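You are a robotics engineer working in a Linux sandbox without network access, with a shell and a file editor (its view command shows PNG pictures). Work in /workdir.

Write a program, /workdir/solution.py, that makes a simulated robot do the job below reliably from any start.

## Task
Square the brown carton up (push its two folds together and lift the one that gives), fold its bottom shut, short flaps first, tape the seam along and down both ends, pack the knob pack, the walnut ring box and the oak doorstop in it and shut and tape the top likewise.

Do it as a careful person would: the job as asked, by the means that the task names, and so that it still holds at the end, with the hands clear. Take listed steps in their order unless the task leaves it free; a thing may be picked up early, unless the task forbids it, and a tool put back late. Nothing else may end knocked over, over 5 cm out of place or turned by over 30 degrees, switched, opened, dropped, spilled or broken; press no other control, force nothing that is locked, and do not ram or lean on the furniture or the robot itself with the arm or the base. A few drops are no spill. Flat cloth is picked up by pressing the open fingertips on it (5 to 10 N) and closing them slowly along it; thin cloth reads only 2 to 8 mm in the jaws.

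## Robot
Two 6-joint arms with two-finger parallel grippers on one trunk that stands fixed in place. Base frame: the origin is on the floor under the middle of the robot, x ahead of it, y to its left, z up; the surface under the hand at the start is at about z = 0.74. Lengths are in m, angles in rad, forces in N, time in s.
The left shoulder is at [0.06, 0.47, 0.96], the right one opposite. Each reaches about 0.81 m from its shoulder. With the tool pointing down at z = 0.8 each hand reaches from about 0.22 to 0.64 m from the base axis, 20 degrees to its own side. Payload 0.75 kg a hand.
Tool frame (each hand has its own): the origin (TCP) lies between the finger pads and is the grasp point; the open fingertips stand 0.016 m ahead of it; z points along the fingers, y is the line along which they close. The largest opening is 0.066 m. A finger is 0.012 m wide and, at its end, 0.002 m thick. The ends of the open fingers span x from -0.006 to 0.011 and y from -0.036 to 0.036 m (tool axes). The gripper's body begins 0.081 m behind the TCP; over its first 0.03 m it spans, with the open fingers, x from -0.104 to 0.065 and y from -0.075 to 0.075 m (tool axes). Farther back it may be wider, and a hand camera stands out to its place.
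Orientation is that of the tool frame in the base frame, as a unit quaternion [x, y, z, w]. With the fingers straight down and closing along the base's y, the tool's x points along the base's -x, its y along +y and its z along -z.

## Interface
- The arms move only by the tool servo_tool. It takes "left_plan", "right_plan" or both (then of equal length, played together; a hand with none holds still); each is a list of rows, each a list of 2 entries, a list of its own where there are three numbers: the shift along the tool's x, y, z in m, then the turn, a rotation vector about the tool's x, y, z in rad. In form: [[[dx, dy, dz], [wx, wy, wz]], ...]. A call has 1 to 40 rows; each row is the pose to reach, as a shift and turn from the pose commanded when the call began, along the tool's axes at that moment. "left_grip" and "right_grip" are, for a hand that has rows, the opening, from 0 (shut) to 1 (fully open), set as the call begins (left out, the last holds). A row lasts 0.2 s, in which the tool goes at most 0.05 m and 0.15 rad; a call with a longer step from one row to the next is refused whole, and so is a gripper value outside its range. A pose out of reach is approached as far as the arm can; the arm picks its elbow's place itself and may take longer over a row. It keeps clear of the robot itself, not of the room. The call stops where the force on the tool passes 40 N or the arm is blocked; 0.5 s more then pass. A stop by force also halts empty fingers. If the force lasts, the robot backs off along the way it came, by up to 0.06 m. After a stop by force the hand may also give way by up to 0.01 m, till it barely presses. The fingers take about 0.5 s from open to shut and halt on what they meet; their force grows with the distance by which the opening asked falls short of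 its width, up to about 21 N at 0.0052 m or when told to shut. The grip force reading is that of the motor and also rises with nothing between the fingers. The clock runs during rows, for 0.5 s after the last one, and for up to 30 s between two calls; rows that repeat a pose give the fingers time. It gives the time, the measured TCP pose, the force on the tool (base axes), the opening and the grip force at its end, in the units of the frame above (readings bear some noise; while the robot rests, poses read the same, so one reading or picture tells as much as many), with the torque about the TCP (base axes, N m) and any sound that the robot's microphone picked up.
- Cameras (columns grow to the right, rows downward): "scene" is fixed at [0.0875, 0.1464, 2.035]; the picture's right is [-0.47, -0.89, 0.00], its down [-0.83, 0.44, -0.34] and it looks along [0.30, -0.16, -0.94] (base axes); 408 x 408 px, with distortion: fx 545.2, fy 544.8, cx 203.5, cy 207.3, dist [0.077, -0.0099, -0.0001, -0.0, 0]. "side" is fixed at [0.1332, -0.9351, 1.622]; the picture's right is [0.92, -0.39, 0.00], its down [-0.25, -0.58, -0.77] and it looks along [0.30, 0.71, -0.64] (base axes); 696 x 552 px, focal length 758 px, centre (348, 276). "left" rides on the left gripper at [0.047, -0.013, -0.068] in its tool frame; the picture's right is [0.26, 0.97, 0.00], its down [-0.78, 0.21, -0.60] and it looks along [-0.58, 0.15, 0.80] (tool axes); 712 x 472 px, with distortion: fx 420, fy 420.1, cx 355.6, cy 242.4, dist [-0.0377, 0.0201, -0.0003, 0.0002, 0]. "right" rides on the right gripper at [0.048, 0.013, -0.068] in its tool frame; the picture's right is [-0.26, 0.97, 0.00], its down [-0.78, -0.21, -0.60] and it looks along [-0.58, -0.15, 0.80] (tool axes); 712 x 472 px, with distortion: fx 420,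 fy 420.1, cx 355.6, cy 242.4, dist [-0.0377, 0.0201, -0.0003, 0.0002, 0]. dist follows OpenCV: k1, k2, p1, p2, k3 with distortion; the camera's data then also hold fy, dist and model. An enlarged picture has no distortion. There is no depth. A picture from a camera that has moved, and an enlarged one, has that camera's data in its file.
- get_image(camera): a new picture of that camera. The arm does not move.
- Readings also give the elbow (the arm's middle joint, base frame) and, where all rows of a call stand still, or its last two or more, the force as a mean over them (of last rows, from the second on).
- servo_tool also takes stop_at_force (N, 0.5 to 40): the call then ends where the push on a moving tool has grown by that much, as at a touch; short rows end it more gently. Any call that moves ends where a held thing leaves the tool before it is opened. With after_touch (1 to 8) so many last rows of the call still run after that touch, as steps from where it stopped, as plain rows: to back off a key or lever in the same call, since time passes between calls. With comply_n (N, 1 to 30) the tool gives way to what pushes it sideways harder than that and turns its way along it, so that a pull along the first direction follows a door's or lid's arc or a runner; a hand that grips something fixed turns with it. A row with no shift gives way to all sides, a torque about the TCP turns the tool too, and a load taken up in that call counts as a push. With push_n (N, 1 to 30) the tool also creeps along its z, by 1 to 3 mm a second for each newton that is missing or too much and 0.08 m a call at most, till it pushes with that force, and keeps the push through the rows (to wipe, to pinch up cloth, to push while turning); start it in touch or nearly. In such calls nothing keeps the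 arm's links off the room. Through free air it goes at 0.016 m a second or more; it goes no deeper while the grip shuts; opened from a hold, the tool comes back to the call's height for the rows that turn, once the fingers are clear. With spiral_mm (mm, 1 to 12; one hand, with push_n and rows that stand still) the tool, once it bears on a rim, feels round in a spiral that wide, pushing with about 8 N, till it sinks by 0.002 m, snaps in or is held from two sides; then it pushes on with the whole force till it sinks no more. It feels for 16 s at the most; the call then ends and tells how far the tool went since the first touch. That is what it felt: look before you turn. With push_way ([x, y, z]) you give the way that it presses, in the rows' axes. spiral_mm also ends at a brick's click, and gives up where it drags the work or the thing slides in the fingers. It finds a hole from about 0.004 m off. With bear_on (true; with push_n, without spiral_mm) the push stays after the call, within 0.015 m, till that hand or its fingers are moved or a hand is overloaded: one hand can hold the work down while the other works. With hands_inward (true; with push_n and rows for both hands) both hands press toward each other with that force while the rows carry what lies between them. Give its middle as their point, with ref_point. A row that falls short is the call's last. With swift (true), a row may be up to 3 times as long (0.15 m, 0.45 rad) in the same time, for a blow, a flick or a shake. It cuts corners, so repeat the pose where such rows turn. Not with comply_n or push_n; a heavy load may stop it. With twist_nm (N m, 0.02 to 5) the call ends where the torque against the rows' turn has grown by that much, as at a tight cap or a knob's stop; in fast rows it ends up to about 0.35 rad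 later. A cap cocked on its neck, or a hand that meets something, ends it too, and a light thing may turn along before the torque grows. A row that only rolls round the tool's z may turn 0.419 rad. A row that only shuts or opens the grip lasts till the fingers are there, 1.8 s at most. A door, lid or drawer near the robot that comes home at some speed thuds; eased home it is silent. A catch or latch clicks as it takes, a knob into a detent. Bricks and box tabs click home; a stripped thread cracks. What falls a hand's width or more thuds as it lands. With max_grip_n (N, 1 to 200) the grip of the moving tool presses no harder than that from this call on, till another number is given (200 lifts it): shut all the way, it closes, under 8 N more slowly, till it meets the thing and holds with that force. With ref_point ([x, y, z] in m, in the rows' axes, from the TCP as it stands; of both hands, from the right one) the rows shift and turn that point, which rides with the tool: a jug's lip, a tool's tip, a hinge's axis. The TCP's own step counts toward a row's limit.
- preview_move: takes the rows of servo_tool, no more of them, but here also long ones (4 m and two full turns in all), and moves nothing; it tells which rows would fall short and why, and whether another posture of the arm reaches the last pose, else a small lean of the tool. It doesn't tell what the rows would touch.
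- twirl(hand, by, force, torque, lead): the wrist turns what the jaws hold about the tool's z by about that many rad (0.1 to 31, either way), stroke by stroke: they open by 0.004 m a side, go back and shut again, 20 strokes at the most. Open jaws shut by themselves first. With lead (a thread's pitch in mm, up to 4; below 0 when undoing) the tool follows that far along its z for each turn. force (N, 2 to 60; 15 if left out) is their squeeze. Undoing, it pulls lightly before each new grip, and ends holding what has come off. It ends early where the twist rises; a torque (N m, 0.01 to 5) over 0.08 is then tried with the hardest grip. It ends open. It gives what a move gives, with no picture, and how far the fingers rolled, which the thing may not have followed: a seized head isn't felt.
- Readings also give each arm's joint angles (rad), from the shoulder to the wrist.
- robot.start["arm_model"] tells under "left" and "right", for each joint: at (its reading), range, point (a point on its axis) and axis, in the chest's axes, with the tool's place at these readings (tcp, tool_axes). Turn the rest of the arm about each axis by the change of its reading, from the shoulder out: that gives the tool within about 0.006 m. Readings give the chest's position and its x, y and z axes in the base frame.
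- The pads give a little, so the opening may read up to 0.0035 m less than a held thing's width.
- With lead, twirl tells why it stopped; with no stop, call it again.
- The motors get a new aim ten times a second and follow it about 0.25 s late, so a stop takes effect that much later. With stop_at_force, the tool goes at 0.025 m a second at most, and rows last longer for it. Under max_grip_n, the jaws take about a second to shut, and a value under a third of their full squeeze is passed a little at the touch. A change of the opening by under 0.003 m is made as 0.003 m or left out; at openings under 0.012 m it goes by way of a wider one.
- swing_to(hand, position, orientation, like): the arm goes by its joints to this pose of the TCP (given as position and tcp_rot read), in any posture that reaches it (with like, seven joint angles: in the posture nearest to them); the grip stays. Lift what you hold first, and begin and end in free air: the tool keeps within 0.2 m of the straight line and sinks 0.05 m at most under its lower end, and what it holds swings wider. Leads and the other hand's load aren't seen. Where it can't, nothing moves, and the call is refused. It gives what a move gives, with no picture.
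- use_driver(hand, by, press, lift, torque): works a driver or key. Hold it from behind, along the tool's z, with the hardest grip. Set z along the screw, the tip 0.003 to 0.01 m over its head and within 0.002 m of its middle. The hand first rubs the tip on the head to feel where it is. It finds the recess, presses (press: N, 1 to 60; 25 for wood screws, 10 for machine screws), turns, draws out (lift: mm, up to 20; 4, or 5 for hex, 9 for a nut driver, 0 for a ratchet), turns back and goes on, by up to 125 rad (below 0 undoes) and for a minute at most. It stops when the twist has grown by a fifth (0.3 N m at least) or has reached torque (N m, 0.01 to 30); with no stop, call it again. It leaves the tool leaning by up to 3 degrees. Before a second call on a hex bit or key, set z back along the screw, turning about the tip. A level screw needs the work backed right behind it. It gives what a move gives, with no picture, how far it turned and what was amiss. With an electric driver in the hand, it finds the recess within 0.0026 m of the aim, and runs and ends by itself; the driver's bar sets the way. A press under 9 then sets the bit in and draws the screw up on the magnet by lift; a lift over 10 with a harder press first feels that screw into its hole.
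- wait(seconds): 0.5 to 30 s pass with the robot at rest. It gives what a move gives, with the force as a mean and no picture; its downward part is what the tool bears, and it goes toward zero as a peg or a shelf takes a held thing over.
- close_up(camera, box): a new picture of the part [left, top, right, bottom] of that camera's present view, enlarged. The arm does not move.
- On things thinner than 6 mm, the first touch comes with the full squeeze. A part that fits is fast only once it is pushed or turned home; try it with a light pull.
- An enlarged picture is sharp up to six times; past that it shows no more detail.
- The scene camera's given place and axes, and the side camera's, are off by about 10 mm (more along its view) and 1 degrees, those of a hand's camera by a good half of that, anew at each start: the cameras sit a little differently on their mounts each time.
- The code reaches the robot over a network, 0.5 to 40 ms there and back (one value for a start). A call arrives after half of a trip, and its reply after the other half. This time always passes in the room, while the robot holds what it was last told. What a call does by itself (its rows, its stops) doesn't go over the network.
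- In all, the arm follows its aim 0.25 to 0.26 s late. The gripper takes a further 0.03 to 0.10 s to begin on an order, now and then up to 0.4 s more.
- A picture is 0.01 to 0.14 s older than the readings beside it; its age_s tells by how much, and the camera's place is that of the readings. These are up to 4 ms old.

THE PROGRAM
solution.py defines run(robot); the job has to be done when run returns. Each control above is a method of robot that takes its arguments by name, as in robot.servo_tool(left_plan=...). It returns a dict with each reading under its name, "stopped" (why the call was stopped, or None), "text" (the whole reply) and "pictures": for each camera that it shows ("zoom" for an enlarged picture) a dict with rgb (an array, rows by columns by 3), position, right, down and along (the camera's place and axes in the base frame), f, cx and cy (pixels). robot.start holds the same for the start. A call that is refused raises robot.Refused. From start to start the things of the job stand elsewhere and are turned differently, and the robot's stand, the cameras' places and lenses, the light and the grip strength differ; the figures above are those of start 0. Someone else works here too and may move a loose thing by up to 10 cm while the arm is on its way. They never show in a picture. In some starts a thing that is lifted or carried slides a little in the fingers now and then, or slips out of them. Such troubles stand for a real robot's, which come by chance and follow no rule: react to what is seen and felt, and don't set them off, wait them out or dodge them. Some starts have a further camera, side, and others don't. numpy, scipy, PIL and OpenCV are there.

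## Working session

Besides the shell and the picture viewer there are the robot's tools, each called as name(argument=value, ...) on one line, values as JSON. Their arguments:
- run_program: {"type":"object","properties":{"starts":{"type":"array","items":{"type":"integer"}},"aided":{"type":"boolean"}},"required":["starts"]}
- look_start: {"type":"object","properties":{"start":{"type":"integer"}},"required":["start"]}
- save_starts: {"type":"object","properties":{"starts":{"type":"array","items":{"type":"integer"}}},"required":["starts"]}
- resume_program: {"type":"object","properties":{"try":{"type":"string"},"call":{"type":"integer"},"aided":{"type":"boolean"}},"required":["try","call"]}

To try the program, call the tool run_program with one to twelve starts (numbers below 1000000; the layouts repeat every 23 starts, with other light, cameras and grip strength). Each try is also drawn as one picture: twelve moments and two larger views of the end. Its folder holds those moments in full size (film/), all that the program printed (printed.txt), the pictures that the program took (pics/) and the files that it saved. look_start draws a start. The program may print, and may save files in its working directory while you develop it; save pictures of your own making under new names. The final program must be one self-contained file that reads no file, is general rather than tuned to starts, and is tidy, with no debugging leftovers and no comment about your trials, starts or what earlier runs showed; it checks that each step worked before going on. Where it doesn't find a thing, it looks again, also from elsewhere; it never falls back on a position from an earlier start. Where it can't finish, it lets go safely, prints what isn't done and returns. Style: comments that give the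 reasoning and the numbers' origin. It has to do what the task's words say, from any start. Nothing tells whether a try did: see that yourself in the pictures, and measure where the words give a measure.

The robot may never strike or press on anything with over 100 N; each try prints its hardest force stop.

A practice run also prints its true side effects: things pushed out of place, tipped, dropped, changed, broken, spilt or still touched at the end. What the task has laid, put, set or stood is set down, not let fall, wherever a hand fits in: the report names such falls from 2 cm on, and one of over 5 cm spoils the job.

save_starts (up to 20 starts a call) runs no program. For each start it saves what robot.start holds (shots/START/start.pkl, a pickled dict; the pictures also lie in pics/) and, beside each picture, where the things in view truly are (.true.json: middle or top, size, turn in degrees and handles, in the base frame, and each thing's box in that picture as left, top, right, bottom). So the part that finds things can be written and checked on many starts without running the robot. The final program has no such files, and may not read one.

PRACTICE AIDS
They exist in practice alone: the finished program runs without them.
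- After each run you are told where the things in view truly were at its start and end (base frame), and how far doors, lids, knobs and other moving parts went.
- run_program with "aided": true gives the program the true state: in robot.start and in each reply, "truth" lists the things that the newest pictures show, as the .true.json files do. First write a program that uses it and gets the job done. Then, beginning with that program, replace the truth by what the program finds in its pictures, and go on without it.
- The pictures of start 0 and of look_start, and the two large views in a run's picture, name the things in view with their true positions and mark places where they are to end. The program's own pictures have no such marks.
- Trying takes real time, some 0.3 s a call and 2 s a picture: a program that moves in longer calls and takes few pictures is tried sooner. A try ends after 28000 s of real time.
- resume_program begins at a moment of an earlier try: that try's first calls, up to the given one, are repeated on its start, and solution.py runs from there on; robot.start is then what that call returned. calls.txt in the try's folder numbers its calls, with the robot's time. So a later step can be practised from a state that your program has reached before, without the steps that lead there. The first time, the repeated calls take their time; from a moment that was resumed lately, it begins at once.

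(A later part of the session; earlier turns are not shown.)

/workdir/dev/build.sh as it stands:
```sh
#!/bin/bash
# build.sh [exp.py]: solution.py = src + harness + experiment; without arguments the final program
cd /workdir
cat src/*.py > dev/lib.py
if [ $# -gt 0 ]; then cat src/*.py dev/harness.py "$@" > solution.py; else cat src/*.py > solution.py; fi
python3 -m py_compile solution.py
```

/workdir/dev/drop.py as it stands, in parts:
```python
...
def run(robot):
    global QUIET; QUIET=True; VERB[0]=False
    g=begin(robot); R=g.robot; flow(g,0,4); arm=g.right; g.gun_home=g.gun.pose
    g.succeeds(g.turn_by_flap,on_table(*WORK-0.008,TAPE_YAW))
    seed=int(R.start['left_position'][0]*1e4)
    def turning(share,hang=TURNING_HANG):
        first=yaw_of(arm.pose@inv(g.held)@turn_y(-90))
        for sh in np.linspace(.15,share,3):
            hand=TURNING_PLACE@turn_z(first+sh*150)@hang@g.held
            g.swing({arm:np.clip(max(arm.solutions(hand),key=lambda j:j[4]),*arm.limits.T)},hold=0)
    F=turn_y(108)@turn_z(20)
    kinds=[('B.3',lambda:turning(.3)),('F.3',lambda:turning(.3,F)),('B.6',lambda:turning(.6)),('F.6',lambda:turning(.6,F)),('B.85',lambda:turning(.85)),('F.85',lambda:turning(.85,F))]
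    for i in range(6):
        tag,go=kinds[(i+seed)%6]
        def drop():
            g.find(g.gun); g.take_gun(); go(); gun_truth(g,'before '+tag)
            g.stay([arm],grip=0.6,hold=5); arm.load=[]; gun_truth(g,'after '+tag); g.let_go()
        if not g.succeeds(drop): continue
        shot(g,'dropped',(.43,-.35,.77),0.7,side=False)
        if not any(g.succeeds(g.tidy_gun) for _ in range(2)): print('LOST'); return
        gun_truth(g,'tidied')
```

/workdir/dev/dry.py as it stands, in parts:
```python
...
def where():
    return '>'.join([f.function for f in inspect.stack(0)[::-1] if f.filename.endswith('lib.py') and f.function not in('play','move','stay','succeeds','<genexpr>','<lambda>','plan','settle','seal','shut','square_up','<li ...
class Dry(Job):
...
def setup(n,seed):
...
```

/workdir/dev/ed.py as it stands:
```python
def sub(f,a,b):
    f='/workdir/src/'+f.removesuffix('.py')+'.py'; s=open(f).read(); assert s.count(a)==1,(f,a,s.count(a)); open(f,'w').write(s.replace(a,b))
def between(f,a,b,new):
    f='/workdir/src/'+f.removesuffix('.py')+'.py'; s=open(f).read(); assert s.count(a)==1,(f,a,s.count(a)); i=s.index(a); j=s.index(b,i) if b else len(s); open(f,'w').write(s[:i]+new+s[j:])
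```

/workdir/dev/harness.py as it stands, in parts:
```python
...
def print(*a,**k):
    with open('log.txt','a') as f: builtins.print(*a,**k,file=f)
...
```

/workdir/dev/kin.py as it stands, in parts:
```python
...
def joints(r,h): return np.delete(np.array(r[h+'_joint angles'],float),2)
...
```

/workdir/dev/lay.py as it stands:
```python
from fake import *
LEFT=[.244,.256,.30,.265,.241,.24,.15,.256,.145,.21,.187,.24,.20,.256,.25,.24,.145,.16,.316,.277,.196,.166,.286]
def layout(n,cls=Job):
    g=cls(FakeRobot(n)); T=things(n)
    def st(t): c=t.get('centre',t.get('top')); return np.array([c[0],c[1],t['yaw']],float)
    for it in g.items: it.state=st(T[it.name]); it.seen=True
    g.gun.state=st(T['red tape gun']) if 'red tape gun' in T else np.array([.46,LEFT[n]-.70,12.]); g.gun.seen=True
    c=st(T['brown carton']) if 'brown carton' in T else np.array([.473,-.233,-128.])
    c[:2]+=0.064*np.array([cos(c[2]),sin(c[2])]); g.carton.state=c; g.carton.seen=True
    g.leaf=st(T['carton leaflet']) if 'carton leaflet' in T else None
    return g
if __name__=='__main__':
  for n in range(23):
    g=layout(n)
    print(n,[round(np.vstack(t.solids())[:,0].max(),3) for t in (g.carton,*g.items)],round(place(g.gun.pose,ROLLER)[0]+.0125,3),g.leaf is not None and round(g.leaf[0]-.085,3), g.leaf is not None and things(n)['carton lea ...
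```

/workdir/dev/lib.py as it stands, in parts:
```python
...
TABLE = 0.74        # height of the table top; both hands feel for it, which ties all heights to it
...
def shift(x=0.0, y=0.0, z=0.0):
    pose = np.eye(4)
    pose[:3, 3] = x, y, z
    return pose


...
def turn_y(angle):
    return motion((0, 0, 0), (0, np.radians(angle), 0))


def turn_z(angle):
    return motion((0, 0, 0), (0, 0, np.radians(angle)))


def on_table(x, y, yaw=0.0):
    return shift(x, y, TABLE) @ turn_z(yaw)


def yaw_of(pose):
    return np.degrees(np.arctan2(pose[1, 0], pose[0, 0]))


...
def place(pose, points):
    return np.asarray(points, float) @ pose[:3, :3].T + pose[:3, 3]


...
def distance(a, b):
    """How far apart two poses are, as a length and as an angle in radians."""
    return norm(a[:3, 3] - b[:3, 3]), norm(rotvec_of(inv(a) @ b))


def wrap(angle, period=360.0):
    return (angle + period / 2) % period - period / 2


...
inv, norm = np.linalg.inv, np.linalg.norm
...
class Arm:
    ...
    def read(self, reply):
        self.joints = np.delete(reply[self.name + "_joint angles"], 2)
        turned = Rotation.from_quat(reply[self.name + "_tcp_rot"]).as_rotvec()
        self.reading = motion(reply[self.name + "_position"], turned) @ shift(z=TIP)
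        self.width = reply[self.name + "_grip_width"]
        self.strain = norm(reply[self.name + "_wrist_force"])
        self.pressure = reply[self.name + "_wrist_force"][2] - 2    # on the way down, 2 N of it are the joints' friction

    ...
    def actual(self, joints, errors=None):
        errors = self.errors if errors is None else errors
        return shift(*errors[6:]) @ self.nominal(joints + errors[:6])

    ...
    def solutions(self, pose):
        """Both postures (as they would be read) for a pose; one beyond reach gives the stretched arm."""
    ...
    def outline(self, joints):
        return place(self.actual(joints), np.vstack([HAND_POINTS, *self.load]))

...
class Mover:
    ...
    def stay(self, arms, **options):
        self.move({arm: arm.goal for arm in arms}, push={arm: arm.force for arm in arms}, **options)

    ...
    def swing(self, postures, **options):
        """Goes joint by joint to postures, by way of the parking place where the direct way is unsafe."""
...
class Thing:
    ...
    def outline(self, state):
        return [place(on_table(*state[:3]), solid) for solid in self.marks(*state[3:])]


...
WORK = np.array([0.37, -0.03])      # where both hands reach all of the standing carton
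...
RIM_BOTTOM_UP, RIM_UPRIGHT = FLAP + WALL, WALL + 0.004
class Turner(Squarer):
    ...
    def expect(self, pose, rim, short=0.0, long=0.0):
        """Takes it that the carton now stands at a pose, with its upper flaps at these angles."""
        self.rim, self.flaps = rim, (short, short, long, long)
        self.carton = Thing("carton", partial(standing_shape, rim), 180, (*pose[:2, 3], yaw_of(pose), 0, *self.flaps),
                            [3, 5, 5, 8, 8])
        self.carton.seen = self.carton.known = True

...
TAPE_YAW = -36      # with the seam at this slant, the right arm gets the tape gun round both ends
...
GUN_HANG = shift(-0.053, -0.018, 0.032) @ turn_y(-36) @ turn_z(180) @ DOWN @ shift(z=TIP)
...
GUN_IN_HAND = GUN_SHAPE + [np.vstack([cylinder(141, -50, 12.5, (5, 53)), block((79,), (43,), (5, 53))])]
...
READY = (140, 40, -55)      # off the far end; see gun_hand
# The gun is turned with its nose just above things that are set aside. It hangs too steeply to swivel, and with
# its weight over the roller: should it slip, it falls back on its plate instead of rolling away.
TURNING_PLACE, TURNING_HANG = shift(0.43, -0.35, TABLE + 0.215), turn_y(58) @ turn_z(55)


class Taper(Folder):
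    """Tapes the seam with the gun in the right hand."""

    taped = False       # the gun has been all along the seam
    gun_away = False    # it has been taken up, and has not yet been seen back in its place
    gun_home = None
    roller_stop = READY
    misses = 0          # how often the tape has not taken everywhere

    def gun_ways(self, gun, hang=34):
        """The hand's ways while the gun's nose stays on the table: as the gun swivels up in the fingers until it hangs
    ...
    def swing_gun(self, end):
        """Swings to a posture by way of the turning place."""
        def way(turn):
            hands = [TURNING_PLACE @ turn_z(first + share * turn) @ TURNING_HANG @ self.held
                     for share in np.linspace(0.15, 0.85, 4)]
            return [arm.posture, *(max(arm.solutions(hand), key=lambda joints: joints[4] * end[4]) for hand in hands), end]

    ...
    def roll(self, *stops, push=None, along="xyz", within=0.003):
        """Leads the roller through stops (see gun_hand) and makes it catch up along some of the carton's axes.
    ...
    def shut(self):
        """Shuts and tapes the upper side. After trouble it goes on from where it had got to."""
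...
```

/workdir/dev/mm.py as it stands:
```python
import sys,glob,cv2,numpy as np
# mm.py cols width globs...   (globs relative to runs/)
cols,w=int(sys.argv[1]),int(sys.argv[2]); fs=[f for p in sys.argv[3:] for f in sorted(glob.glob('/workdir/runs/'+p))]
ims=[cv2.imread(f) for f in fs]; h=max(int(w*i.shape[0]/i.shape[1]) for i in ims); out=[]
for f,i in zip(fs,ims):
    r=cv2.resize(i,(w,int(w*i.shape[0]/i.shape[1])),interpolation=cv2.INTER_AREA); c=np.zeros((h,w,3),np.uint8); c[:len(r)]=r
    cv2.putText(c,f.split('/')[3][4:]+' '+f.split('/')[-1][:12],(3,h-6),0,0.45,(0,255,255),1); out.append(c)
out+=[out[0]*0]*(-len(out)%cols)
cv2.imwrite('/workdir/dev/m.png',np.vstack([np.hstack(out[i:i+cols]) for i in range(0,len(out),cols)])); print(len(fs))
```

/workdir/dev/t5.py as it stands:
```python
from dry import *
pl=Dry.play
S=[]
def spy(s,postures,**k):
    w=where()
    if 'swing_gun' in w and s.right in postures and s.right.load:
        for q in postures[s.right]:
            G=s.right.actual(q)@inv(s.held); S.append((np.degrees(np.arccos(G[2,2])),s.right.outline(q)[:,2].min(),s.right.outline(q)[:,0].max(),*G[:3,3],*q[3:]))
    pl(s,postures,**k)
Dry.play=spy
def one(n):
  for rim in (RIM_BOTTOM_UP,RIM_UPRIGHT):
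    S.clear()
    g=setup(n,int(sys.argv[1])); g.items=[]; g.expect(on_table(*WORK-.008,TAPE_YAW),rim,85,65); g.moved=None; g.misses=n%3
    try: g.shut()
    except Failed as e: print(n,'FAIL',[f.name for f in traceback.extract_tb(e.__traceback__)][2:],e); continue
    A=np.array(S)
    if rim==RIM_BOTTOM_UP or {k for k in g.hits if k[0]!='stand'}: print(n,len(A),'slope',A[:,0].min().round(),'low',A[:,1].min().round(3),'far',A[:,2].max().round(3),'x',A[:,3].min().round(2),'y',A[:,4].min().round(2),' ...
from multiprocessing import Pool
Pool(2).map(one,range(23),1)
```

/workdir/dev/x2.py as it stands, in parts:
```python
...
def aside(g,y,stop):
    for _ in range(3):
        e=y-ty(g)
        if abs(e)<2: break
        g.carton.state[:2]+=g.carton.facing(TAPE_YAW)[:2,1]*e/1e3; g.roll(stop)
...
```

```bash
cd /workdir/dev; cat > ed_c.py <<'E'
from ed import *
between('j_tape','# The gun is turned with its nose','''

class Taper''','''# The gun is turned with its nose just above things that are set aside. It hangs too steeply to swivel, and with
# its straight edge downward: should it slip, it falls back on its plate instead of rolling away on its roll.
TURNING_PLACE, TURNING_HANG = shift(0.42, -0.36, TABLE + 0.2), turn_z(-30) @ shift(y=0.05) @ turn_y(57) @ turn_z(45)
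''')
sub('j_tape','np.linspace(0.15, 0.85, 4)','np.linspace(0.15, 0.9, 5)')
E
PYTHONPATH=. python3 ed_c.py; cd ..; dev/build.sh; cd dev; sed -i "s/'q5',A\[:,7\].min().round(1)/'q5',A[:,7].min().round(1),A[:,7].max().round(2)/" t5.py;  OMP_NUM_THREADS=1 timeout 500 python3 t5.py 0 | cut -c1-200 | tail -25
```

```text
0 98 slope 54.0 low 0.814 far 0.594 x 0.37 y -0.45 z 0.94 q5 0.9 2.11 {}
1 99 slope 54.0 low 0.814 far 0.593 x 0.37 y -0.44 z 0.94 q5 0.9 2.09 {}
2 99 slope 54.0 low 0.814 far 0.594 x 0.37 y -0.41 z 0.94 q5 0.9 2.12 {}
3 148 slope 4.0 low 0.808 far 0.613 x 0.37 y -0.43 z 0.96 q5 0.5 2.09 {}
4 101 slope 55.0 low 0.815 far 0.594 x 0.37 y -0.45 z 0.94 q5 0.8 2.03 {}
5 99 slope 54.0 low 0.815 far 0.595 x 0.37 y -0.41 z 0.94 q5 0.8 2.07 {}
6 98 slope 54.0 low 0.814 far 0.594 x 0.37 y -0.53 z 0.94 q5 0.8 2.02 {}
7 103 slope 56.0 low 0.815 far 0.595 x 0.37 y -0.43 z 0.94 q5 0.9 2.12 {}
8 99 slope 54.0 low 0.814 far 0.595 x 0.37 y -0.5 z 0.94 q5 0.8 2.0 {}
9 100 slope 54.0 low 0.814 far 0.594 x 0.37 y -0.53 z 0.94 q5 0.7 1.97 {}
10 103 slope 54.0 low 0.815 far 0.592 x 0.37 y -0.49 z 0.94 q5 0.9 2.12 {}
11 97 slope 54.0 low 0.814 far 0.597 x 0.37 y -0.45 z 0.94 q5 0.8 2.1 {}
12 98 slope 54.0 low 0.814 far 0.593 x 0.37 y -0.49 z 0.94 q5 0.8 2.04 {}
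13 104 slope 56.0 low 0.815 far 0.593 x 0.37 y -0.45 z 0.94 q5 0.9 2.09 {}
14 97 slope 52.0 low 0.814 far 0.625 x 0.37 y -0.43 z 0.94 q5 0.6 2.02 {}
15 97 slope 54.0 low 0.814 far 0.596 x 0.37 y -0.43 z 0.94 q5 0.8 2.05 {}
16 98 slope 52.0 low 0.814 far 0.599 x 0.37 y -0.54 z 0.94 q5 0.7 2.07 {}
17 102 slope 54.0 low 0.814 far 0.593 x 0.37 y -0.48 z 0.94 q5 0.8 2.02 {}
18 188 slope 4.0 low 0.814 far 0.6 x 0.37 y -0.41 z 0.97 q5 0.9 2.08 {}
19 103 slope 56.0 low 0.815 far 0.595 x 0.37 y -0.41 z 0.94 q5 0.9 2.11 {}
20 100 slope 54.0 low 0.814 far 0.593 x 0.37 y -0.5 z 0.94 q5 0.9 2.13 {}
21 98 slope 53.0 low 0.814 far 0.599 x 0.37 y -0.52 z 0.94 q5 0.8 2.13 {}
22 104 slope 56.0 low 0.815 far 0.593 x 0.37 y -0.41 z 0.94 q5 0.9 2.09 {}
```

```bash
cd /workdir/dev; cat > t12.py <<'E'
from dry import *
sw=Dry.swing
def spy(s,postures,**k):
    if 'swing_gun' in where():
        G=s.right.actual(postures[s.right])@inv(s.held); print('  from',s.right.posture[3:].round(1),'to',postures[s.right][3:].round(1),'psi',round(yaw_of(G@turn_y(-90))))
    sw(s,postures,**k)
Dry.swing=spy
for n in (3,18):
    g=setup(n,0); g.items=[]; g.expect(on_table(*WORK-.008,TAPE_YAW),RIM_BOTTOM_UP,85,65); g.moved=None; print(n,g.gun.state); g.shut()
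E
python3 t12.py
```

```text
3 [ 0.467 -0.42   6.   ]
  from [ 0.  2. -3.] to [ 0.7  1.3 -3. ] psi -52
  from [ 0.7  1.3 -3. ] to [ 0.8  1.  -2.8] psi -73
  from [ 0.8  1.  -2.8] to [ 0.7  0.7 -2.4] psi -96
  from [ 0.7  0.7 -2.4] to [ 0.1  0.5 -1.4] psi -120
  from [ 0.1  0.5 -1.4] to [-0.6  0.7 -0.3] psi -143
  from [-0.6  0.7 -0.3] to [ 0.5  0.9 -0.6] psi -126
  from [-0.1  0.8  0.2] to [-0.7  1.3  0.6] psi 169
  from [-0.7  1.3  0.6] to [-0.5  1.7  1.1] psi 125
  from [-0.5  1.7  1.1] to [-0.2  2.1  1.6] psi 81
  from [-0.2  2.1  1.6] to [0.2 2.1 2.2] psi 37
  from [0.2 2.1 2.2] to [0.5 1.8 2.7] psi -7
  from [0.5 1.8 2.7] to [ 0.   1.9 -3. ] psi 0
18 [ 0.423 -0.367  3.   ]
  from [ 0.   1.9 -3. ] to [0.4 1.9 2.5] psi 6
  from [0.4 1.9 2.5] to [0.1 2.1 2. ] psi 50
  from [0.1 2.1 2. ] to [-0.3  2.   1.3] psi 93
  from [-0.3  2.   1.3] to [-0.6  1.6  0.8] psi 137
  from [-0.6  1.6  0.8] to [-0.8  1.1  0.3] psi -179
  from [-0.8  1.1  0.3] to [ 0.5  0.9 -0.6] psi -126
  from [-0.1  0.8  0.1] to [-0.7  1.3  0.5] psi 169
  from [-0.7  1.3  0.5] to [-0.5  1.7  1. ] psi 125
  from [-0.5  1.7  1. ] to [-0.2  2.   1.5] psi 82
  from [-0.2  2.   1.5] to [0.2 2.1 2.1] psi 38
  from [0.2 2.1 2.1] to [0.5 1.8 2.6] psi -6
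  from [0.5 1.8 2.6] to [ 0.   1.9 -3. ] psi 1
```

```bash
cd /workdir; sed -i 's/turn_z(-30) @ shift(y=0.05)/turn_z(-42) @ shift(y=0.05)/; s/np.linspace(0.15, 0.9, 5)/np.linspace(0.2, 0.9, 5)/' src/j_tape.py; dev/build.sh; cd dev; python3 t12.py;  for s in 0 1 2; do OMP_NUM_THREADS=1 timeout 500 python3 t5.py $s | awk '$4<50 || $8>0.61 || /FAIL/ || !/\{\}/' | cut -c1-200; done
```

```text
3 [ 0.467 -0.42   6.   ]
  from [ 0.  2. -3.] to [ 0.7  1.1 -2.9] psi -67
  from [ 0.7  1.1 -2.9] to [ 0.7  0.8 -2.5] psi -89
  from [ 0.7  0.8 -2.5] to [ 0.4  0.5 -1.8] psi -111
  from [ 0.4  0.5 -1.8] to [-0.4  0.5 -0.7] psi -133
  from [-0.4  0.5 -0.7] to [-0.7  0.8  0. ] psi -155
  from [-0.7  0.8  0. ] to [ 0.5  0.9 -0.6] psi -126
  from [-0.1  0.8  0.2] to [-0.5  0.6 -0.4] psi -143
  from [-0.5  0.6 -0.4] to [ 0.2  0.5 -1.5] psi -121
  from [ 0.2  0.5 -1.5] to [ 0.7  0.7 -2.3] psi -99
  from [ 0.7  0.7 -2.3] to [ 0.8  1.  -2.8] psi -77
  from [ 0.8  1.  -2.8] to [ 0.7  1.3 -3. ] psi -55
  from [ 0.7  1.3 -3. ] to [ 0.   1.9 -3. ] psi 0
18 [ 0.423 -0.367  3.   ]
  from [ 0.   1.9 -3. ] to [ 0.7  1.1 -3. ] psi -66
  from [ 0.7  1.1 -3. ] to [ 0.7  0.8 -2.6] psi -89
  from [ 0.7  0.8 -2.6] to [ 0.4  0.5 -1.9] psi -111
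  from [ 0.4  0.5 -1.9] to [-0.4  0.5 -0.8] psi -133
  from [-0.4  0.5 -0.8] to [-0.7  0.8 -0.1] psi -155
  from [-0.7  0.8 -0.1] to [ 0.5  0.9 -0.6] psi -126
  from [-0.1  0.8  0.1] to [-0.6  1.5  0.8] psi 145
  from [-0.6  1.5  0.8] to [-0.4  1.9  1.2] psi 105
  from [-0.4  1.9  1.2] to [-0.1  2.1  1.7] psi 64
  from [-0.1  2.1  1.7] to [0.3 2.  2.3] psi 23
  from [0.3 2.  2.3] to [0.5 1.7 2.8] psi -18
  from [0.5 1.7 2.8] to [ 0.   1.9 -3. ] psi 1
14 103 slope 52.0 low 0.816 far 0.625 x 0.37 y -0.43 z 0.94 q5 0.6 1.99 {}
18 153 slope 5.0 low 0.814 far 0.598 x 0.37 y -0.41 z 0.96 q5 0.5 2.18 {}
9 105 slope 53.0 low 0.816 far 0.623 x 0.37 y -0.48 z 0.94 q5 0.9 2.18 {}
9 106 slope 54.0 low 0.816 far 0.618 x 0.37 y -0.47 z 0.94 q5 0.8 2.1 {}
10 117 slope 50.0 low 0.814 far 0.617 x 0.37 y -0.5 z 0.94 q5 0.4 1.99 {}
14 102 slope 53.0 low 0.816 far 0.618 x 0.37 y -0.43 z 0.94 q5 0.8 2.05 {}
20 107 slope 53.0 low 0.816 far 0.611 x 0.37 y -0.5 z 0.94 q5 0.8 2.18 {}
```

```bash
cd /workdir/dev; cat > ed_d.py <<'E'
from ed import *
between('j_tape','    def swing_gun','    def bring_gun','''    def swing_gun(self, end):
        """Swings to a posture by way of the turning place. The gun goes the way round that the wrist's roll has to go."""
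        arm, start = self.right, self.right.posture
        first, last = (yaw_of(arm.actual(joints) @ inv(self.held) @ turn_y(-90)) for joints in (start, end))
        roll = np.degrees(start[5] - end[5])
        for share in np.linspace(0.2, 0.9, 5):
            hand = TURNING_PLACE @ turn_z(first + share * (roll + wrap(last - first - roll))) @ TURNING_HANG @ self.held
            posture, between = max(arm.solutions(hand), key=lambda joints: joints[4] * end[4]), start + share * (end - start)
            self.swing({arm: np.clip(between + wrap(posture - between, 2 * np.pi), *arm.limits.T)}, hold=0)
        self.swing({arm: end}, hold=0)

''')
E
PYTHONPATH=. python3 ed_d.py; cd ..; dev/build.sh; cd dev; for s in 0 1 2 3; do OMP_NUM_THREADS=1 timeout 500 python3 t5.py $s | awk '$4<50 || $8>0.61 || /FAIL/ || !/\{\}/' | cut -c1-200; done
python3 - <<'E'
s=open('/workdir/dev/drop.py').read()
s=s.replace("F=turn_y(108)@turn_z(20)","F=turn_z(-42)@shift(y=0.05,z=0.02)@turn_y(118)@turn_z(45)").replace("first+sh*150","first+sh*220").replace("np.linspace(.15,share,3)","np.linspace(.2,share,4)")
s=s.replace("""kinds=[('B.3',lambda:turning(.3)),('F.3',lambda:turning(.3,F)),('B.6',lambda:turning(.6)),('F.6',lambda:turning(.6,F)),('B.85',lambda:turning(.85)),('F.85',lambda:turning(.85,F))]""",
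"""kinds=[('B%.2f'%x,partial(turning,x)) for x in np.roll((.25,.45,.65,.9),seed)[:3]]+[('F',flip)]*2""").replace("for i in range(6):\n        tag,go=kinds[(i+seed)%6]","for tag,go in kinds:")
s=s.replace("    kinds=[","""    def flip():
        turning(.8)
        G=shift(.42,-.33,TABLE+.16)@turn_z(185)@turn_y(122)@turn_z(35)
        g.swing({arm:np.clip(max(arm.solutions(G@g.held),key=lambda j:j[4]),*arm.limits.T)},hold=2)
    kinds=[""")
open('/workdir/dev/drop.py','w').write(s)
E
cat > t13.py <<'E'
from dry import *
g=setup(0,0); arm=g.right; arm.errors[:]=0; g.held=GUN_HANG; arm.load=[place(inv(g.held),s) for s in GUN_IN_HAND]
for psi in (150,185,220,250):
  for t in (115,125):
    G=shift(.42,-.33,TABLE+.19)@turn_z(psi)@turn_y(t)@turn_z(35); q=max(arm.solutions(G@g.held),key=lambda j:j[4]); o=arm.outline(q); print(psi,t,q.round(1),distance(arm.actual(q),G@g.held)[0].round(3),o.min(0).round(2),o.max(0).round(2))
E
python3 t13.py
```

```text
14 103 slope 52.0 low 0.816 far 0.625 x 0.37 y -0.43 z 0.94 q5 0.6 1.99 {}
9 105 slope 53.0 low 0.816 far 0.623 x 0.37 y -0.48 z 0.94 q5 0.9 2.18 {}
9 106 slope 54.0 low 0.816 far 0.618 x 0.37 y -0.47 z 0.94 q5 0.8 2.1 {}
10 117 slope 50.0 low 0.814 far 0.617 x 0.37 y -0.5 z 0.94 q5 0.4 1.99 {}
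14 102 slope 53.0 low 0.816 far 0.618 x 0.37 y -0.43 z 0.94 q5 0.8 2.05 {}
20 107 slope 53.0 low 0.816 far 0.611 x 0.37 y -0.5 z 0.94 q5 0.8 2.18 {}
14 104 slope 53.0 low 0.816 far 0.632 x 0.37 y -0.42 z 0.94 q5 0.8 2.18 {}
150 115 [ 1.   0.6  1.8 -1.3  1.7  1.9] 0.0 [ 0.23 -0.41  0.77] [ 0.46 -0.08  1.08]
150 125 [ 1.   0.7  1.8 -1.4  1.8  2. ] 0.0 [ 0.23 -0.42  0.77] [ 0.48 -0.07  1.05]
185 115 [ 1.1  0.2  2.4 -1.7  1.4  2.1] 0.0 [ 0.15 -0.42  0.77] [ 0.49 -0.17  1.08]
185 125 [ 1.1  0.4  2.4 -1.8  1.6  2.4] 0.0 [ 0.15 -0.42  0.77] [ 0.51 -0.17  1.05]
220 115 [ 0.6  0.   2.9 -2.9  1.3  2.5] 0.0 [ 0.14 -0.44  0.77] [ 0.5  -0.27  1.08]
220 125 [ 0.6  0.3  2.9 -2.9  1.7  2.7] 0.0 [ 0.14 -0.44  0.77] [ 0.52 -0.27  1.05]
250 115 [-0.2  0.1  2.7  2.   1.3  2.9] 0.0 [ 0.19 -0.55  0.77] [ 0.5  -0.28  1.08]
250 125 [-0.2  0.3  2.7  2.   1.6  2.7] 0.0 [ 0.19 -0.55  0.77] [ 0.5  -0.26  1.05]
```

```bash
cd /workdir; python3 - <<'E'
s=open('/workdir/dev/drop.py').read()
s=s.replace("        turning(.8)\n        G=shift(.42,-.33,TABLE+.16)@turn_z(185)@turn_y(122)@turn_z(35)","        G=shift(.46,-.34,TABLE+.21)@turn_z(250)@turn_y(122)@turn_z(35)\n        g.swing({arm:np.clip(max(arm.solutions(shift(z=.08)@G@g.held),key=lambda j:j[4]),*arm.limits.T)},hold=2)")
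s=s.replace("g.stay([arm],grip=0.6,hold=5)","g.stay([arm],grip=1.0,hold=5)")
open('/workdir/dev/drop.py','w').write(s)
E
dev/build.sh dev/drop.py; sed -n '/@guarded/,$p' dev/drop.py
```

```text
@guarded
def run(robot):
    global QUIET; QUIET=True; VERB[0]=False
    g=begin(robot); R=g.robot; flow(g,0,4); arm=g.right; g.gun_home=g.gun.pose
    g.succeeds(g.turn_by_flap,on_table(*WORK-0.008,TAPE_YAW))
    seed=int(R.start['left_position'][0]*1e4)
    def turning(share,hang=TURNING_HANG):
        first=yaw_of(arm.pose@inv(g.held)@turn_y(-90))
        for sh in np.linspace(.2,share,4):
            hand=TURNING_PLACE@turn_z(first+sh*220)@hang@g.held
            g.swing({arm:np.clip(max(arm.solutions(hand),key=lambda j:j[4]),*arm.limits.T)},hold=0)
    F=turn_z(-42)@shift(y=0.05,z=0.02)@turn_y(118)@turn_z(45)
    def flip():
        G=shift(.46,-.34,TABLE+.21)@turn_z(250)@turn_y(122)@turn_z(35)
        g.swing({arm:np.clip(max(arm.solutions(shift(z=.08)@G@g.held),key=lambda j:j[4]),*arm.limits.T)},hold=2)
        g.swing({arm:np.clip(max(arm.solutions(G@g.held),key=lambda j:j[4]),*arm.limits.T)},hold=2)
    kinds=[('B%.2f'%x,partial(turning,x)) for x in np.roll((.25,.45,.65,.9),seed)[:3]]+[('F',flip)]*2
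    for tag,go in kinds:
        def drop():
            g.find(g.gun); g.take_gun(); go(); gun_truth(g,'before '+tag)
            g.stay([arm],grip=1.0,hold=5); arm.load=[]; gun_truth(g,'after '+tag); g.let_go()
        if not g.succeeds(drop): continue
        shot(g,'dropped',(.43,-.35,.77),0.7,side=False)
        if not any(g.succeeds(g.tidy_gun) for _ in range(2)): print('LOST'); return
        gun_truth(g,'tidied')
```

run_program(starts=[45,49,54,56,57,58], aided=true)

```text
start 45: the program ran to its end; ended at 755 s after 421 calls; force stops 0; side effects: parcel gun on the floor; picture: runs/104_start45/film.png
truly, at the start (base frame, m): brown carton middle [0.39, -0.124, 0.742], turned -98.0 degrees; knob pack middle [0.551, 0.024, 0.756], turned 0.0 degrees; brown carton inside top [0.349, -0.118, 0.808], turned -98.0 degrees; walnut ring box middle [0.576, 0.191, 0.759], turned -159.0 degrees; oak doorstop middle [0.368, 0.101, 0.757], turned -85.0 degrees; brown carton front bottom flap middle [0.31, -0.113, 0.742], turned to 0.0 degrees (shut 90.0, open 0.0); brown carton back bottom flap middle [0.292, -0.241, 0.75], turned to 0.0 degrees (shut 90.0, open 0.0); brown carton left bottom flap middle [0.318, -0.083, 0.748], turned to 0.0 degrees (shut 90.0, open 0.0); brown carton back wall middle [0.373, -0.253, 0.75], turned to 178.0 degrees (shut 90.0, open 0.0); brown carton left wall middle [0.395, -0.094, 0.748], turned to 2.0 degrees (shut 90.0, open 0.0); brown carton right bottom flap middle [0.292, -0.272, 0.744], turned to -0.0 degrees (shut 90.0, open 0.0); brown carton right wall middle [0.368, -0.283, 0.744], turned to 2.0 degrees (shut 90.0, open 0.0); brown carton left top flap middle [0.471, -0.105, 0.748], turned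 to 0.0 degrees (shut 90.0, open 0.0); brown carton front top flap middle [0.471, -0.135, 0.742], turned to 0.0 degrees (shut 90.0, open 0.0); brown carton back top flap middle [0.453, -0.264, 0.75], turned to 0.0 degrees (shut 90.0, open 0.0); brown carton right top flap middle [0.445, -0.293, 0.744], turned to -0.0 degrees (shut 90.0, open 0.0)
truly, at the end (base frame, m): brown carton middle [0.298, -0.075, 0.854], turned -37.0 degrees; knob pack middle [0.574, -0.295, 0.756], turned -59.0 degrees; brown carton inside top [0.338, -0.022, 0.896], turned -37.0 degrees; walnut ring box middle [0.576, 0.191, 0.759], turned -159.0 degrees; oak doorstop middle [0.489, 0.184, 0.757], turned -89.0 degrees
truly, parts that move: brown carton front bottom flap turns from 90 (shut) to 0 (open) degrees: 0 at the start, -0.8 to 1.5 on the way, 0.1 at the end; brown carton back bottom flap turns from 90 (shut) to 0 (open) degrees: 0 at the start, 0 to 1.5 on the way, 1.3 at the end; brown carton left bottom flap turns from 90 (shut) to 0 (open) degrees: 0 at the start, -11.7 to 1.6 on the way, 1.4 at the end; brown carton back wall turns from 90 (shut) to 0 (open) degrees: 178 at the start, 45 to 178 on the way, 110.5 at the end; brown carton left wall turns from 90 (shut) to 0 (open) degrees: 2 at the start, 2 to 135 on the way, 69.5 at the end; brown carton right bottom flap turns from 90 (shut) to 0 (open) degrees: -0 at the start, -11.3 to 1.4 on the way, 0.3 at the end; brown carton right wall turns from 90 (shut) to 0 (open) degrees: 2 at the start, 2 to 135 on the way, 69.5 at the end; brown carton left top flap turns from 90 (shut) to 0 (open) degrees: 0 at the start, 0 to 0 on the way, 0 at the end

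start 49: the program ran to its end; ended at 774 s after 425 calls; force stops 0; side effects: none; picture: runs/104_start49/film.png
truly, at the start (base frame, m): brown carton middle [0.499, -0.115, 0.742], turned -101.0 degrees; knob pack middle [0.5, 0.044, 0.756], turned -12.0 degrees; brown carton inside top [0.458, -0.107, 0.808], turned -101.0 degrees; walnut ring box middle [0.314, 0.145, 0.759], turned -36.0 degrees; oak doorstop middle [0.473, 0.19, 0.757], turned 162.0 degrees; brown carton back bottom flap middle [0.394, -0.227, 0.75], turned to 0.0 degrees (shut 90.0, open 0.0); brown carton back wall middle [0.474, -0.243, 0.75], turned to 178.0 degrees (shut 90.0, open 0.0); brown carton front bottom flap middle [0.42, -0.099, 0.742], turned to 0.0 degrees (shut 90.0, open 0.0); brown carton left bottom flap middle [0.429, -0.071, 0.748], turned to 0.0 degrees (shut 90.0, open 0.0); brown carton left wall middle [0.505, -0.086, 0.748], turned to 2.0 degrees (shut 90.0, open 0.0); brown carton back top flap middle [0.554, -0.259, 0.75], turned to 0.0 degrees (shut 90.0, open 0.0); brown carton front top flap middle [0.579, -0.131, 0.742], turned to 0.0 degrees (shut 90.0, open 0.0); red tape gun middle [0.467, -0.42, 0.769], turned 6.0 degrees; brown carton left top flap middle [0.581, -0.101, 0.748], turned to 0.0 degrees (shut 90.0, open 0.0); carton leaflet middle [0.761, -0.153, 0.873], turned -92.0 degrees
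truly, at the end (base frame, m): brown carton middle [0.31, -0.08, 0.854], turned -36.0 degrees; knob pack middle [0.597, 0.191, 0.756], turned -59.0 degrees; brown carton inside top [0.349, -0.026, 0.896], turned -36.0 degrees; walnut ring box middle [0.602, -0.317, 0.759], turned -149.0 degrees; oak doorstop middle [0.505, 0.183, 0.757], turned -89.0 degrees; red tape gun middle [0.409, -0.452, 0.789], turned 119.0 degrees
truly, parts that move: brown carton back bottom flap turns from 90 (shut) to 0 (open) degrees: 0 at the start, 0 to 1.7 on the way, 1.4 at the end; brown carton back wall turns from 90 (shut) to 0 (open) degrees: 178 at the start, 45 to 178 on the way, 108.7 at the end; brown carton front bottom flap turns from 90 (shut) to 0 (open) degrees: 0 at the start, 0 to 1.3 on the way, 0.7 at the end; brown carton left bottom flap turns from 90 (shut) to 0 (open) degrees: 0 at the start, -10.6 to 1.2 on the way, 1.1 at the end; brown carton left wall turns from 90 (shut) to 0 (open) degrees: 2 at the start, 2 to 135 on the way, 71.3 at the end; brown carton back top flap turns from 90 (shut) to 0 (open) degrees: 0 at the start, -0.3 to 1.9 on the way, 1.9 at the end; brown carton front top flap turns from 90 (shut) to 0 (open) degrees: 0 at the start, -1.1 to 0.2 on the way, -1.1 at the end; brown carton left top flap turns from 90 (shut) to 0 (open) degrees: 0 at the start, 0 to 0 on the way, 0 at the end

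start 54: the program ran to its end; ended at 693 s after 391 calls; force stops 1, the hardest at 45 N; side effects: parcel gun is still touched; picture: runs/104_start54/film.png
truly, at the start (base frame, m): brown carton middle [0.353, -0.218, 0.742], turned -78.0 degrees; knob pack middle [0.548, -0.03, 0.756], turned -77.0 degrees; brown carton inside top [0.312, -0.227, 0.808], turned -78.0 degrees; walnut ring box middle [0.552, 0.094, 0.759], turned -135.0 degrees; oak doorstop middle [0.367, 0.046, 0.757], turned 115.0 degrees; brown carton back wall middle [0.381, -0.345, 0.75], turned to 178.0 degrees (shut 90.0, open 0.0); brown carton back bottom flap middle [0.302, -0.363, 0.75], turned to 0.0 degrees (shut 90.0, open 0.0); brown carton right wall middle [0.388, -0.375, 0.744], turned to 2.0 degrees (shut 90.0, open 0.0); brown carton back top flap middle [0.461, -0.328, 0.75], turned to 0.0 degrees (shut 90.0, open 0.0); brown carton right bottom flap middle [0.312, -0.391, 0.744], turned to -0.0 degrees (shut 90.0, open 0.0); red tape gun middle [0.426, -0.504, 0.769], turned 10.0 degrees; brown carton left wall middle [0.347, -0.189, 0.748], turned to 2.0 degrees (shut 90.0, open 0.0); brown carton front bottom flap middle [0.274, -0.236, 0.742], turned to 0.0 degrees (shut 90.0, open 0.0); brown carton front top flap middle [0.433, -0.201, 0.742], turned to 0.0 degrees (shut 90.0, open 0.0); brown carton left bottom flap middle [0.271, -0.205, 0.748], turned to 0.0 degrees (shut 90.0, open 0.0); brown carton left top flap middle [0.423, -0.172, 0.748], turned to 0.0 degrees (shut 90.0, open 0.0)
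truly, at the end (base frame, m): brown carton middle [0.304, -0.087, 0.854], turned -37.0 degrees; knob pack middle [0.554, -0.241, 0.756], turned -89.0 degrees; brown carton inside top [0.345, -0.034, 0.896], turned -37.0 degrees; walnut ring box middle [0.552, 0.094, 0.759], turned -135.0 degrees; oak doorstop middle [0.556, -0.36, 0.757], turned 91.0 degrees; red tape gun middle [0.403, -0.55, 0.955], turned -157.0 degrees; parquetry leaflet middle [0.711, -0.71, 0.873], turned 90.0 degrees; carton leaflet middle [0.704, -0.263, 0.873], turned -89.0 degrees
truly, parts that move: brown carton back wall turns from 90 (shut) to 0 (open) degrees: 178 at the start, 45 to 178 on the way, 107.6 at the end; brown carton back bottom flap turns from 90 (shut) to 0 (open) degrees: 0 at the start, 0 to 1 on the way, 0.9 at the end; brown carton right wall turns from 90 (shut) to 0 (open) degrees: 2 at the start, 2 to 135 on the way, 72.4 at the end; brown carton back top flap turns from 90 (shut) to 0 (open) degrees: 0 at the start, 0 to 0.6 on the way, 0.6 at the end; brown carton right bottom flap turns from 90 (shut) to 0 (open) degrees: -0 at the start, -11.5 to 1.5 on the way, 1.4 at the end; brown carton left wall turns from 90 (shut) to 0 (open) degrees: 2 at the start, 2 to 135 on the way, 72.4 at the end; brown carton front bottom flap turns from 90 (shut) to 0 (open) degrees: 0 at the start, 0 to 1.5 on the way, 0.7 at the end; brown carton front top flap turns from 90 (shut) to 0 (open) degrees: 0 at the start, -0.3 to 0.8 on the way, 0.5 at the end

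start 56: the program ran to its end; ended at 811 s after 445 calls; force stops 0; side effects: parcel gun on the floor; picture: runs/104_start56/film.png
truly, at the start (base frame, m): brown carton middle [0.455, -0.186, 0.742], turned -74.0 degrees; knob pack middle [0.524, 0.018, 0.756], turned 136.0 degrees; brown carton inside top [0.415, -0.198, 0.808], turned -74.0 degrees; walnut ring box middle [0.325, -0.009, 0.759], turned 9.0 degrees; oak doorstop middle [0.459, 0.124, 0.757], turned 167.0 degrees; brown carton back bottom flap middle [0.412, -0.333, 0.75], turned to 0.0 degrees (shut 90.0, open 0.0); brown carton back wall middle [0.491, -0.311, 0.75], turned to 178.0 degrees (shut 90.0, open 0.0); brown carton right bottom flap middle [0.424, -0.361, 0.744], turned to -0.0 degrees (shut 90.0, open 0.0); brown carton front bottom flap middle [0.377, -0.208, 0.742], turned to 0.0 degrees (shut 90.0, open 0.0); brown carton back top flap middle [0.569, -0.289, 0.75], turned to 0.0 degrees (shut 90.0, open 0.0); red tape gun middle [0.457, -0.491, 0.769], turned 5.0 degrees; brown carton right top flap middle [0.573, -0.319, 0.744], turned to -0.0 degrees (shut 90.0, open 0.0); brown carton left bottom flap middle [0.373, -0.178, 0.748], turned to 0.0 degrees (shut 90.0, open 0.0); brown carton left wall middle [0.447, -0.157, 0.748], turned to 2.0 degrees (shut 90.0, open 0.0); brown carton front top flap middle [0.533, -0.164, 0.742], turned to 0.0 degrees (shut 90.0, open 0.0); brown carton left top flap middle [0.522, -0.136, 0.748], turned to 0.0 degrees (shut 90.0, open 0.0)
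truly, at the end (base frame, m): brown carton middle [0.307, -0.082, 0.854], turned -36.0 degrees; knob pack middle [0.594, -0.393, 0.756], turned -60.0 degrees; brown carton inside top [0.346, -0.028, 0.896], turned -36.0 degrees; walnut ring box middle [0.599, 0.157, 0.759], turned 34.0 degrees; oak doorstop middle [0.527, 0.135, 0.757], turned -59.0 degrees
truly, parts that move: brown carton back bottom flap turns from 90 (shut) to 0 (open) degrees: 0 at the start, 0 to 1.2 on the way, 1.1 at the end; brown carton back wall turns from 90 (shut) to 0 (open) degrees: 178 at the start, 45 to 178 on the way, 108 at the end; brown carton right bottom flap turns from 90 (shut) to 0 (open) degrees: -0 at the start, -9.7 to 1.8 on the way, 1.4 at the end; brown carton front bottom flap turns from 90 (shut) to 0 (open) degrees: 0 at the start, 0 to 1.2 on the way, 1.1 at the end; brown carton back top flap turns from 90 (shut) to 0 (open) degrees: 0 at the start, 0 to 1 on the way, 1 at the end; brown carton right top flap turns from 90 (shut) to 0 (open) degrees: -0 at the start, -0 to -0 on the way, -0 at the end; brown carton left bottom flap turns from 90 (shut) to 0 (open) degrees: 0 at the start, -12.8 to 1 on the way, -0.3 at the end; brown carton left wall turns from 90 (shut) to 0 (open) degrees: 2 at the start, 2 to 135.1 on the way, 72 at the end

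start 57: the program ran to its end; ended at 997 s after 567 calls; force stops 0; side effects: none; picture: runs/104_start57/film.png
truly, at the start (base frame, m): brown carton middle [0.413, -0.073, 0.742], turned -68.0 degrees; knob pack middle [0.596, 0.124, 0.756], turned -99.0 degrees; brown carton inside top [0.374, -0.089, 0.808], turned -68.0 degrees; walnut ring box middle [0.349, 0.153, 0.759], turned 140.0 degrees; oak doorstop middle [0.467, 0.135, 0.757], turned -4.0 degrees; brown carton left bottom flap middle [0.33, -0.074, 0.748], turned to 0.0 degrees (shut 90.0, open 0.0); brown carton front bottom flap middle [0.337, -0.104, 0.742], turned to 0.0 degrees (shut 90.0, open 0.0); brown carton left wall middle [0.402, -0.045, 0.748], turned to 2.0 degrees (shut 90.0, open 0.0); brown carton back bottom flap middle [0.386, -0.224, 0.75], turned to 0.0 degrees (shut 90.0, open 0.0); brown carton back wall middle [0.461, -0.194, 0.75], turned to 178.0 degrees (shut 90.0, open 0.0); brown carton left top flap middle [0.473, -0.017, 0.748], turned to 0.0 degrees (shut 90.0, open 0.0); brown carton front top flap middle [0.488, -0.043, 0.742], turned to 0.0 degrees (shut 90.0, open 0.0); brown carton back top flap middle [0.537, -0.164, 0.75], turned to 0.0 degrees (shut 90.0, open 0.0); red tape gun middle [0.466, -0.434, 0.769], turned 25.0 degrees; carton leaflet middle [0.754, -0.147, 0.873], turned -88.0 degrees; drawer leaflet middle [0.761, 0.3, 0.873], turned 90.0 degrees
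truly, at the end (base frame, m): brown carton middle [0.31, -0.079, 0.854], turned -35.0 degrees; knob pack middle [0.596, 0.124, 0.756], turned -99.0 degrees; brown carton inside top [0.349, -0.025, 0.896], turned -35.0 degrees; walnut ring box middle [0.635, -0.307, 0.759], turned 4.0 degrees; oak doorstop middle [0.495, 0.22, 0.757], turned 0.0 degrees; red tape gun middle [0.446, -0.432, 0.789], turned 169.0 degrees
truly, parts that move: brown carton left bottom flap turns from 90 (shut) to 0 (open) degrees: 0 at the start, -11.7 to 0.6 on the way, 0 at the end; brown carton front bottom flap turns from 90 (shut) to 0 (open) degrees: 0 at the start, 0 to 0.8 on the way, 0.7 at the end; brown carton left wall turns from 90 (shut) to 0 (open) degrees: 2 at the start, 2 to 135 on the way, 75.3 at the end; brown carton back bottom flap turns from 90 (shut) to 0 (open) degrees: 0 at the start, 0 to 1.7 on the way, 1.2 at the end; brown carton back wall turns from 90 (shut) to 0 (open) degrees: 178 at the start, 45 to 178 on the way, 104.7 at the end; brown carton left top flap turns from 90 (shut) to 0 (open) degrees: 0 at the start, 0 to 0 on the way, 0 at the end; brown carton front top flap turns from 90 (shut) to 0 (open) degrees: 0 at the start, -0.9 to 0.9 on the way, -0.9 at the end; brown carton back top flap turns from 90 (shut) to 0 (open) degrees: 0 at the start, 0 to 1.1 on the way, 1.1 at the end

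start 58: the program ran to its end; ended at 896 s after 497 calls; force stops 0; side effects: none; picture: runs/104_start58/film.png
truly, at the start (base frame, m): brown carton middle [0.415, -0.146, 0.742], turned -78.0 degrees; knob pack middle [0.491, 0.047, 0.756], turned 176.0 degrees; brown carton inside top [0.373, -0.155, 0.808], turned -78.0 degrees; walnut ring box middle [0.545, 0.129, 0.759], turned -49.0 degrees; oak doorstop middle [0.336, 0.127, 0.757], turned 179.0 degrees; brown carton back bottom flap middle [0.362, -0.29, 0.75], turned to 0.0 degrees (shut 90.0, open 0.0); brown carton front bottom flap middle [0.335, -0.163, 0.742], turned to 0.0 degrees (shut 90.0, open 0.0); brown carton left bottom flap middle [0.333, -0.133, 0.748], turned to 0.0 degrees (shut 90.0, open 0.0); brown carton back wall middle [0.442, -0.273, 0.75], turned to 178.0 degrees (shut 90.0, open 0.0); brown carton left wall middle [0.408, -0.117, 0.748], turned to 2.0 degrees (shut 90.0, open 0.0); brown carton back top flap middle [0.521, -0.256, 0.75], turned to 0.0 degrees (shut 90.0, open 0.0); brown carton front top flap middle [0.494, -0.129, 0.742], turned to 0.0 degrees (shut 90.0, open 0.0); brown carton left top flap middle [0.484, -0.1, 0.748], turned to 0.0 degrees (shut 90.0, open 0.0); red tape gun middle [0.421, -0.497, 0.769], turned 10.0 degrees; carton leaflet middle [0.711, -0.205, 0.873], turned -88.0 degrees
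truly, at the end (base frame, m): brown carton middle [0.306, -0.081, 0.854], turned -36.0 degrees; knob pack middle [0.462, 0.139, 0.756], turned -90.0 degrees; brown carton inside top [0.345, -0.027, 0.896], turned -36.0 degrees; walnut ring box middle [0.545, 0.129, 0.759], turned -49.0 degrees; oak doorstop middle [0.568, -0.374, 0.757], turned 97.0 degrees; red tape gun middle [0.508, -0.373, 0.793], turned -150.0 degrees
truly, parts that move: brown carton back bottom flap turns from 90 (shut) to 0 (open) degrees: 0 at the start, 0 to 1.6 on the way, 1.4 at the end; brown carton front bottom flap turns from 90 (shut) to 0 (open) degrees: 0 at the start, 0 to 1.1 on the way, 0.9 at the end; brown carton left bottom flap turns from 90 (shut) to 0 (open) degrees: 0 at the start, -10.8 to 0.6 on the way, 0.6 at the end; brown carton back wall turns from 90 (shut) to 0 (open) degrees: 178 at the start, 45 to 178 on the way, 109.3 at the end; brown carton left wall turns from 90 (shut) to 0 (open) degrees: 2 at the start, 2 to 135 on the way, 70.7 at the end; brown carton back top flap turns from 90 (shut) to 0 (open) degrees: 0 at the start, -0.3 to 0.8 on the way, 0.8 at the end; brown carton front top flap turns from 90 (shut) to 0 (open) degrees: 0 at the start, -0.3 to 0.2 on the way, -0.1 at the end; brown carton left top flap turns from 90 (shut) to 0 (open) degrees: 0 at the start, 0 to 0 on the way, 0 at the end
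```

```bash
cd /workdir; for d in runs/104_*; do echo $d; grep -E "GUN|FAIL|LOST|STOP" $d/log.txt | cut -c1-150; done; tail -12 runs/104_start54/trace.txt | cut -c1-150; python3 dev/mm.py 5 300 '104_start*/shot_*_0.jpg'
```

```text
runs/104_start45
321 before B0.25 GUN [ 413 -306  946] yaw 94.0 tilt 57 age 0
322 after B0.25 GUN [ 413 -306  946] yaw 94.0 tilt 57 age 1
367 FAIL tidy_gun>find_gun>find : the tape gun is not to be seen
413 FAIL tidy_gun>find_gun>find : the tape gun is not to be seen
LOST
runs/104_start49
325 before B0.45 GUN [ 388 -319  947] yaw 127.0 tilt 57 age 0
326 after B0.45 GUN [ 409 -452  789] yaw 119.0 tilt 90 age 0
371 FAIL tidy_gun>find_gun>find : the tape gun is not to be seen
417 FAIL tidy_gun>find_gun>find : the tape gun is not to be seen
LOST
runs/104_start54
299 before B0.65 GUN [ 361 -356  941] yaw 170.0 tilt 56 age 0
300 after B0.65 GUN [ 427 -540  767] yaw -155.0 tilt 176 age 0
338 hung GUN [ 394 -555  964] yaw -158.0 tilt 125 age 0
339 FAIL tidy_gun>find_gun>turn_gun_over>lay_down>shot>f>call : -70 is not a number from 0 to 552
347 hung GUN [ 393 -553  957] yaw -158.0 tilt 125 age 0
348 FAIL let_go let_go>lay_down>shot>f>call -65 is not a number from 0 to 552
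356 hung GUN [ 394 -553  965] yaw -158.0 tilt 125 age 0
357 FAIL let_go let_go>lay_down>shot>f>call -71 is not a number from 0 to 552
362 hung GUN [ 393 -553  955] yaw -158.0 tilt 125 age 0
363 FAIL let_go let_go>lay_down>shot>f>call -63 is not a number from 0 to 552
364 STOP stopped in row 9 (right hand): the force on the tool passed its limit at 45 N (the readings are from after the
364 FAIL tidy_gun>put_gun_back>swing_gun>swing : stopped in row 9 (right hand): the force on the tool passed its limit at 45 N (the readings are from
370 hung GUN [ 406 -551  958] yaw -156.0 tilt 120 age 0
371 FAIL let_go let_go>lay_down>shot>f>call -68 is not a number from 0 to 552
376 hung GUN [ 404 -551  956] yaw -157.0 tilt 120 age 0
377 FAIL let_go let_go>lay_down>shot>f>call -66 is not a number from 0 to 552
382 hung GUN [ 403 -550  955] yaw -157.0 tilt 120 age 0
383 FAIL let_go let_go>lay_down>shot>f>call -65 is not a number from 0 to 552
LOST
runs/104_start56
345 before B0.45 GUN [ 383 -316  943] yaw 125.0 tilt 60 age 0
346 after B0.45 GUN [ 383 -316  943] yaw 125.0 tilt 60 age 1
391 FAIL tidy_gun>find_gun>find : the tape gun is not to be seen
437 FAIL tidy_gun>find_gun>find : the tape gun is not to be seen
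LOST
runs/104_start57
292 before B0.25 GUN [ 411 -302  945] yaw 96.0 tilt 57 age 0
293 after B0.25 GUN [ 467 -409  769] yaw 55.0 tilt 0 age 0
333 tidied GUN [ 462 -437  769] yaw 25.0 tilt 0 age 0
351 before B0.45 GUN [ 377 -321  940] yaw 141.0 tilt 57 age 0
352 after B0.45 GUN [ 342 -492  767] yaw 108.0 tilt 174 age 0
403 hung GUN [ 328 -465  959] yaw 110.0 tilt 122 age 0
406 rocked GUN [ 453 -280  941] yaw 114.0 tilt 89 age 0
413 turned GUN [ 381 -412  769] yaw 61.0 tilt 0 age 0
446 tidied GUN [ 460 -438  769] yaw 25.0 tilt 0 age 0
464 before B0.65 GUN [ 364 -363  940] yaw -176.0 tilt 55 age 0
465 after B0.65 GUN [ 446 -432  789] yaw 169.0 tilt 90 age 0
513 FAIL tidy_gun>find_gun>find : the tape gun is not to be seen
560 FAIL tidy_gun>find_gun>find : the tape gun is not to be seen
LOST
runs/104_start58
293 before B0.65 GUN [ 362 -354  940] yaw 170.0 tilt 56 age 0
294 after B0.65 GUN [ 437 -571  767] yaw -157.0 tilt 176 age 0
332 hung GUN [ 415 -581  955] yaw -161.0 tilt 119 age 0
335 rocked GUN [ 418 -318  949] yaw 133.0 tilt 88 age 0
342 turned GUN [ 420 -461  769] yaw 89.0 tilt 0 age 0
374 tidied GUN [ 417 -499  769] yaw 10.0 tilt 0 age 0
393 before B0.90 GUN [ 378 -402  942] yaw -138.0 tilt 54 age 0
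394 after B0.90 GUN [ 508 -373  793] yaw -150.0 tilt 90 age 0
442 FAIL tidy_gun>find_gun>find : the tape gun is not to be seen
490 FAIL tidy_gun>find_gun>find : the tape gun is not to be seen
LOST
372 wait let_go<_dlg
373 swing swing_to<let_go
374 swing swing_to<let_go
375 servo settle<lay_down r [456 -548 1039] c[-1 0 11] F[4 0 -2] w22 [gun [406 -551 948] -156 t120]
376 servo catch_up<settle r [453 -547 1046] c[0 0 14] F[-3 0 -7] w22 [gun [404 -551 956] -157 t120]
377 close zoom<shot
378 wait let_go<_dlg
379 swing swing_to<let_go
380 swing swing_to<let_go
381 servo settle<lay_down r [456 -548 1040] c[-1 0 10] F[4 -1 -3] w22 [gun [407 -551 949] -156 t119]
382 servo catch_up<settle r [453 -547 1045] c[0 0 15] F[-2 0 -7] w22
383 close zoom<shot
25
```

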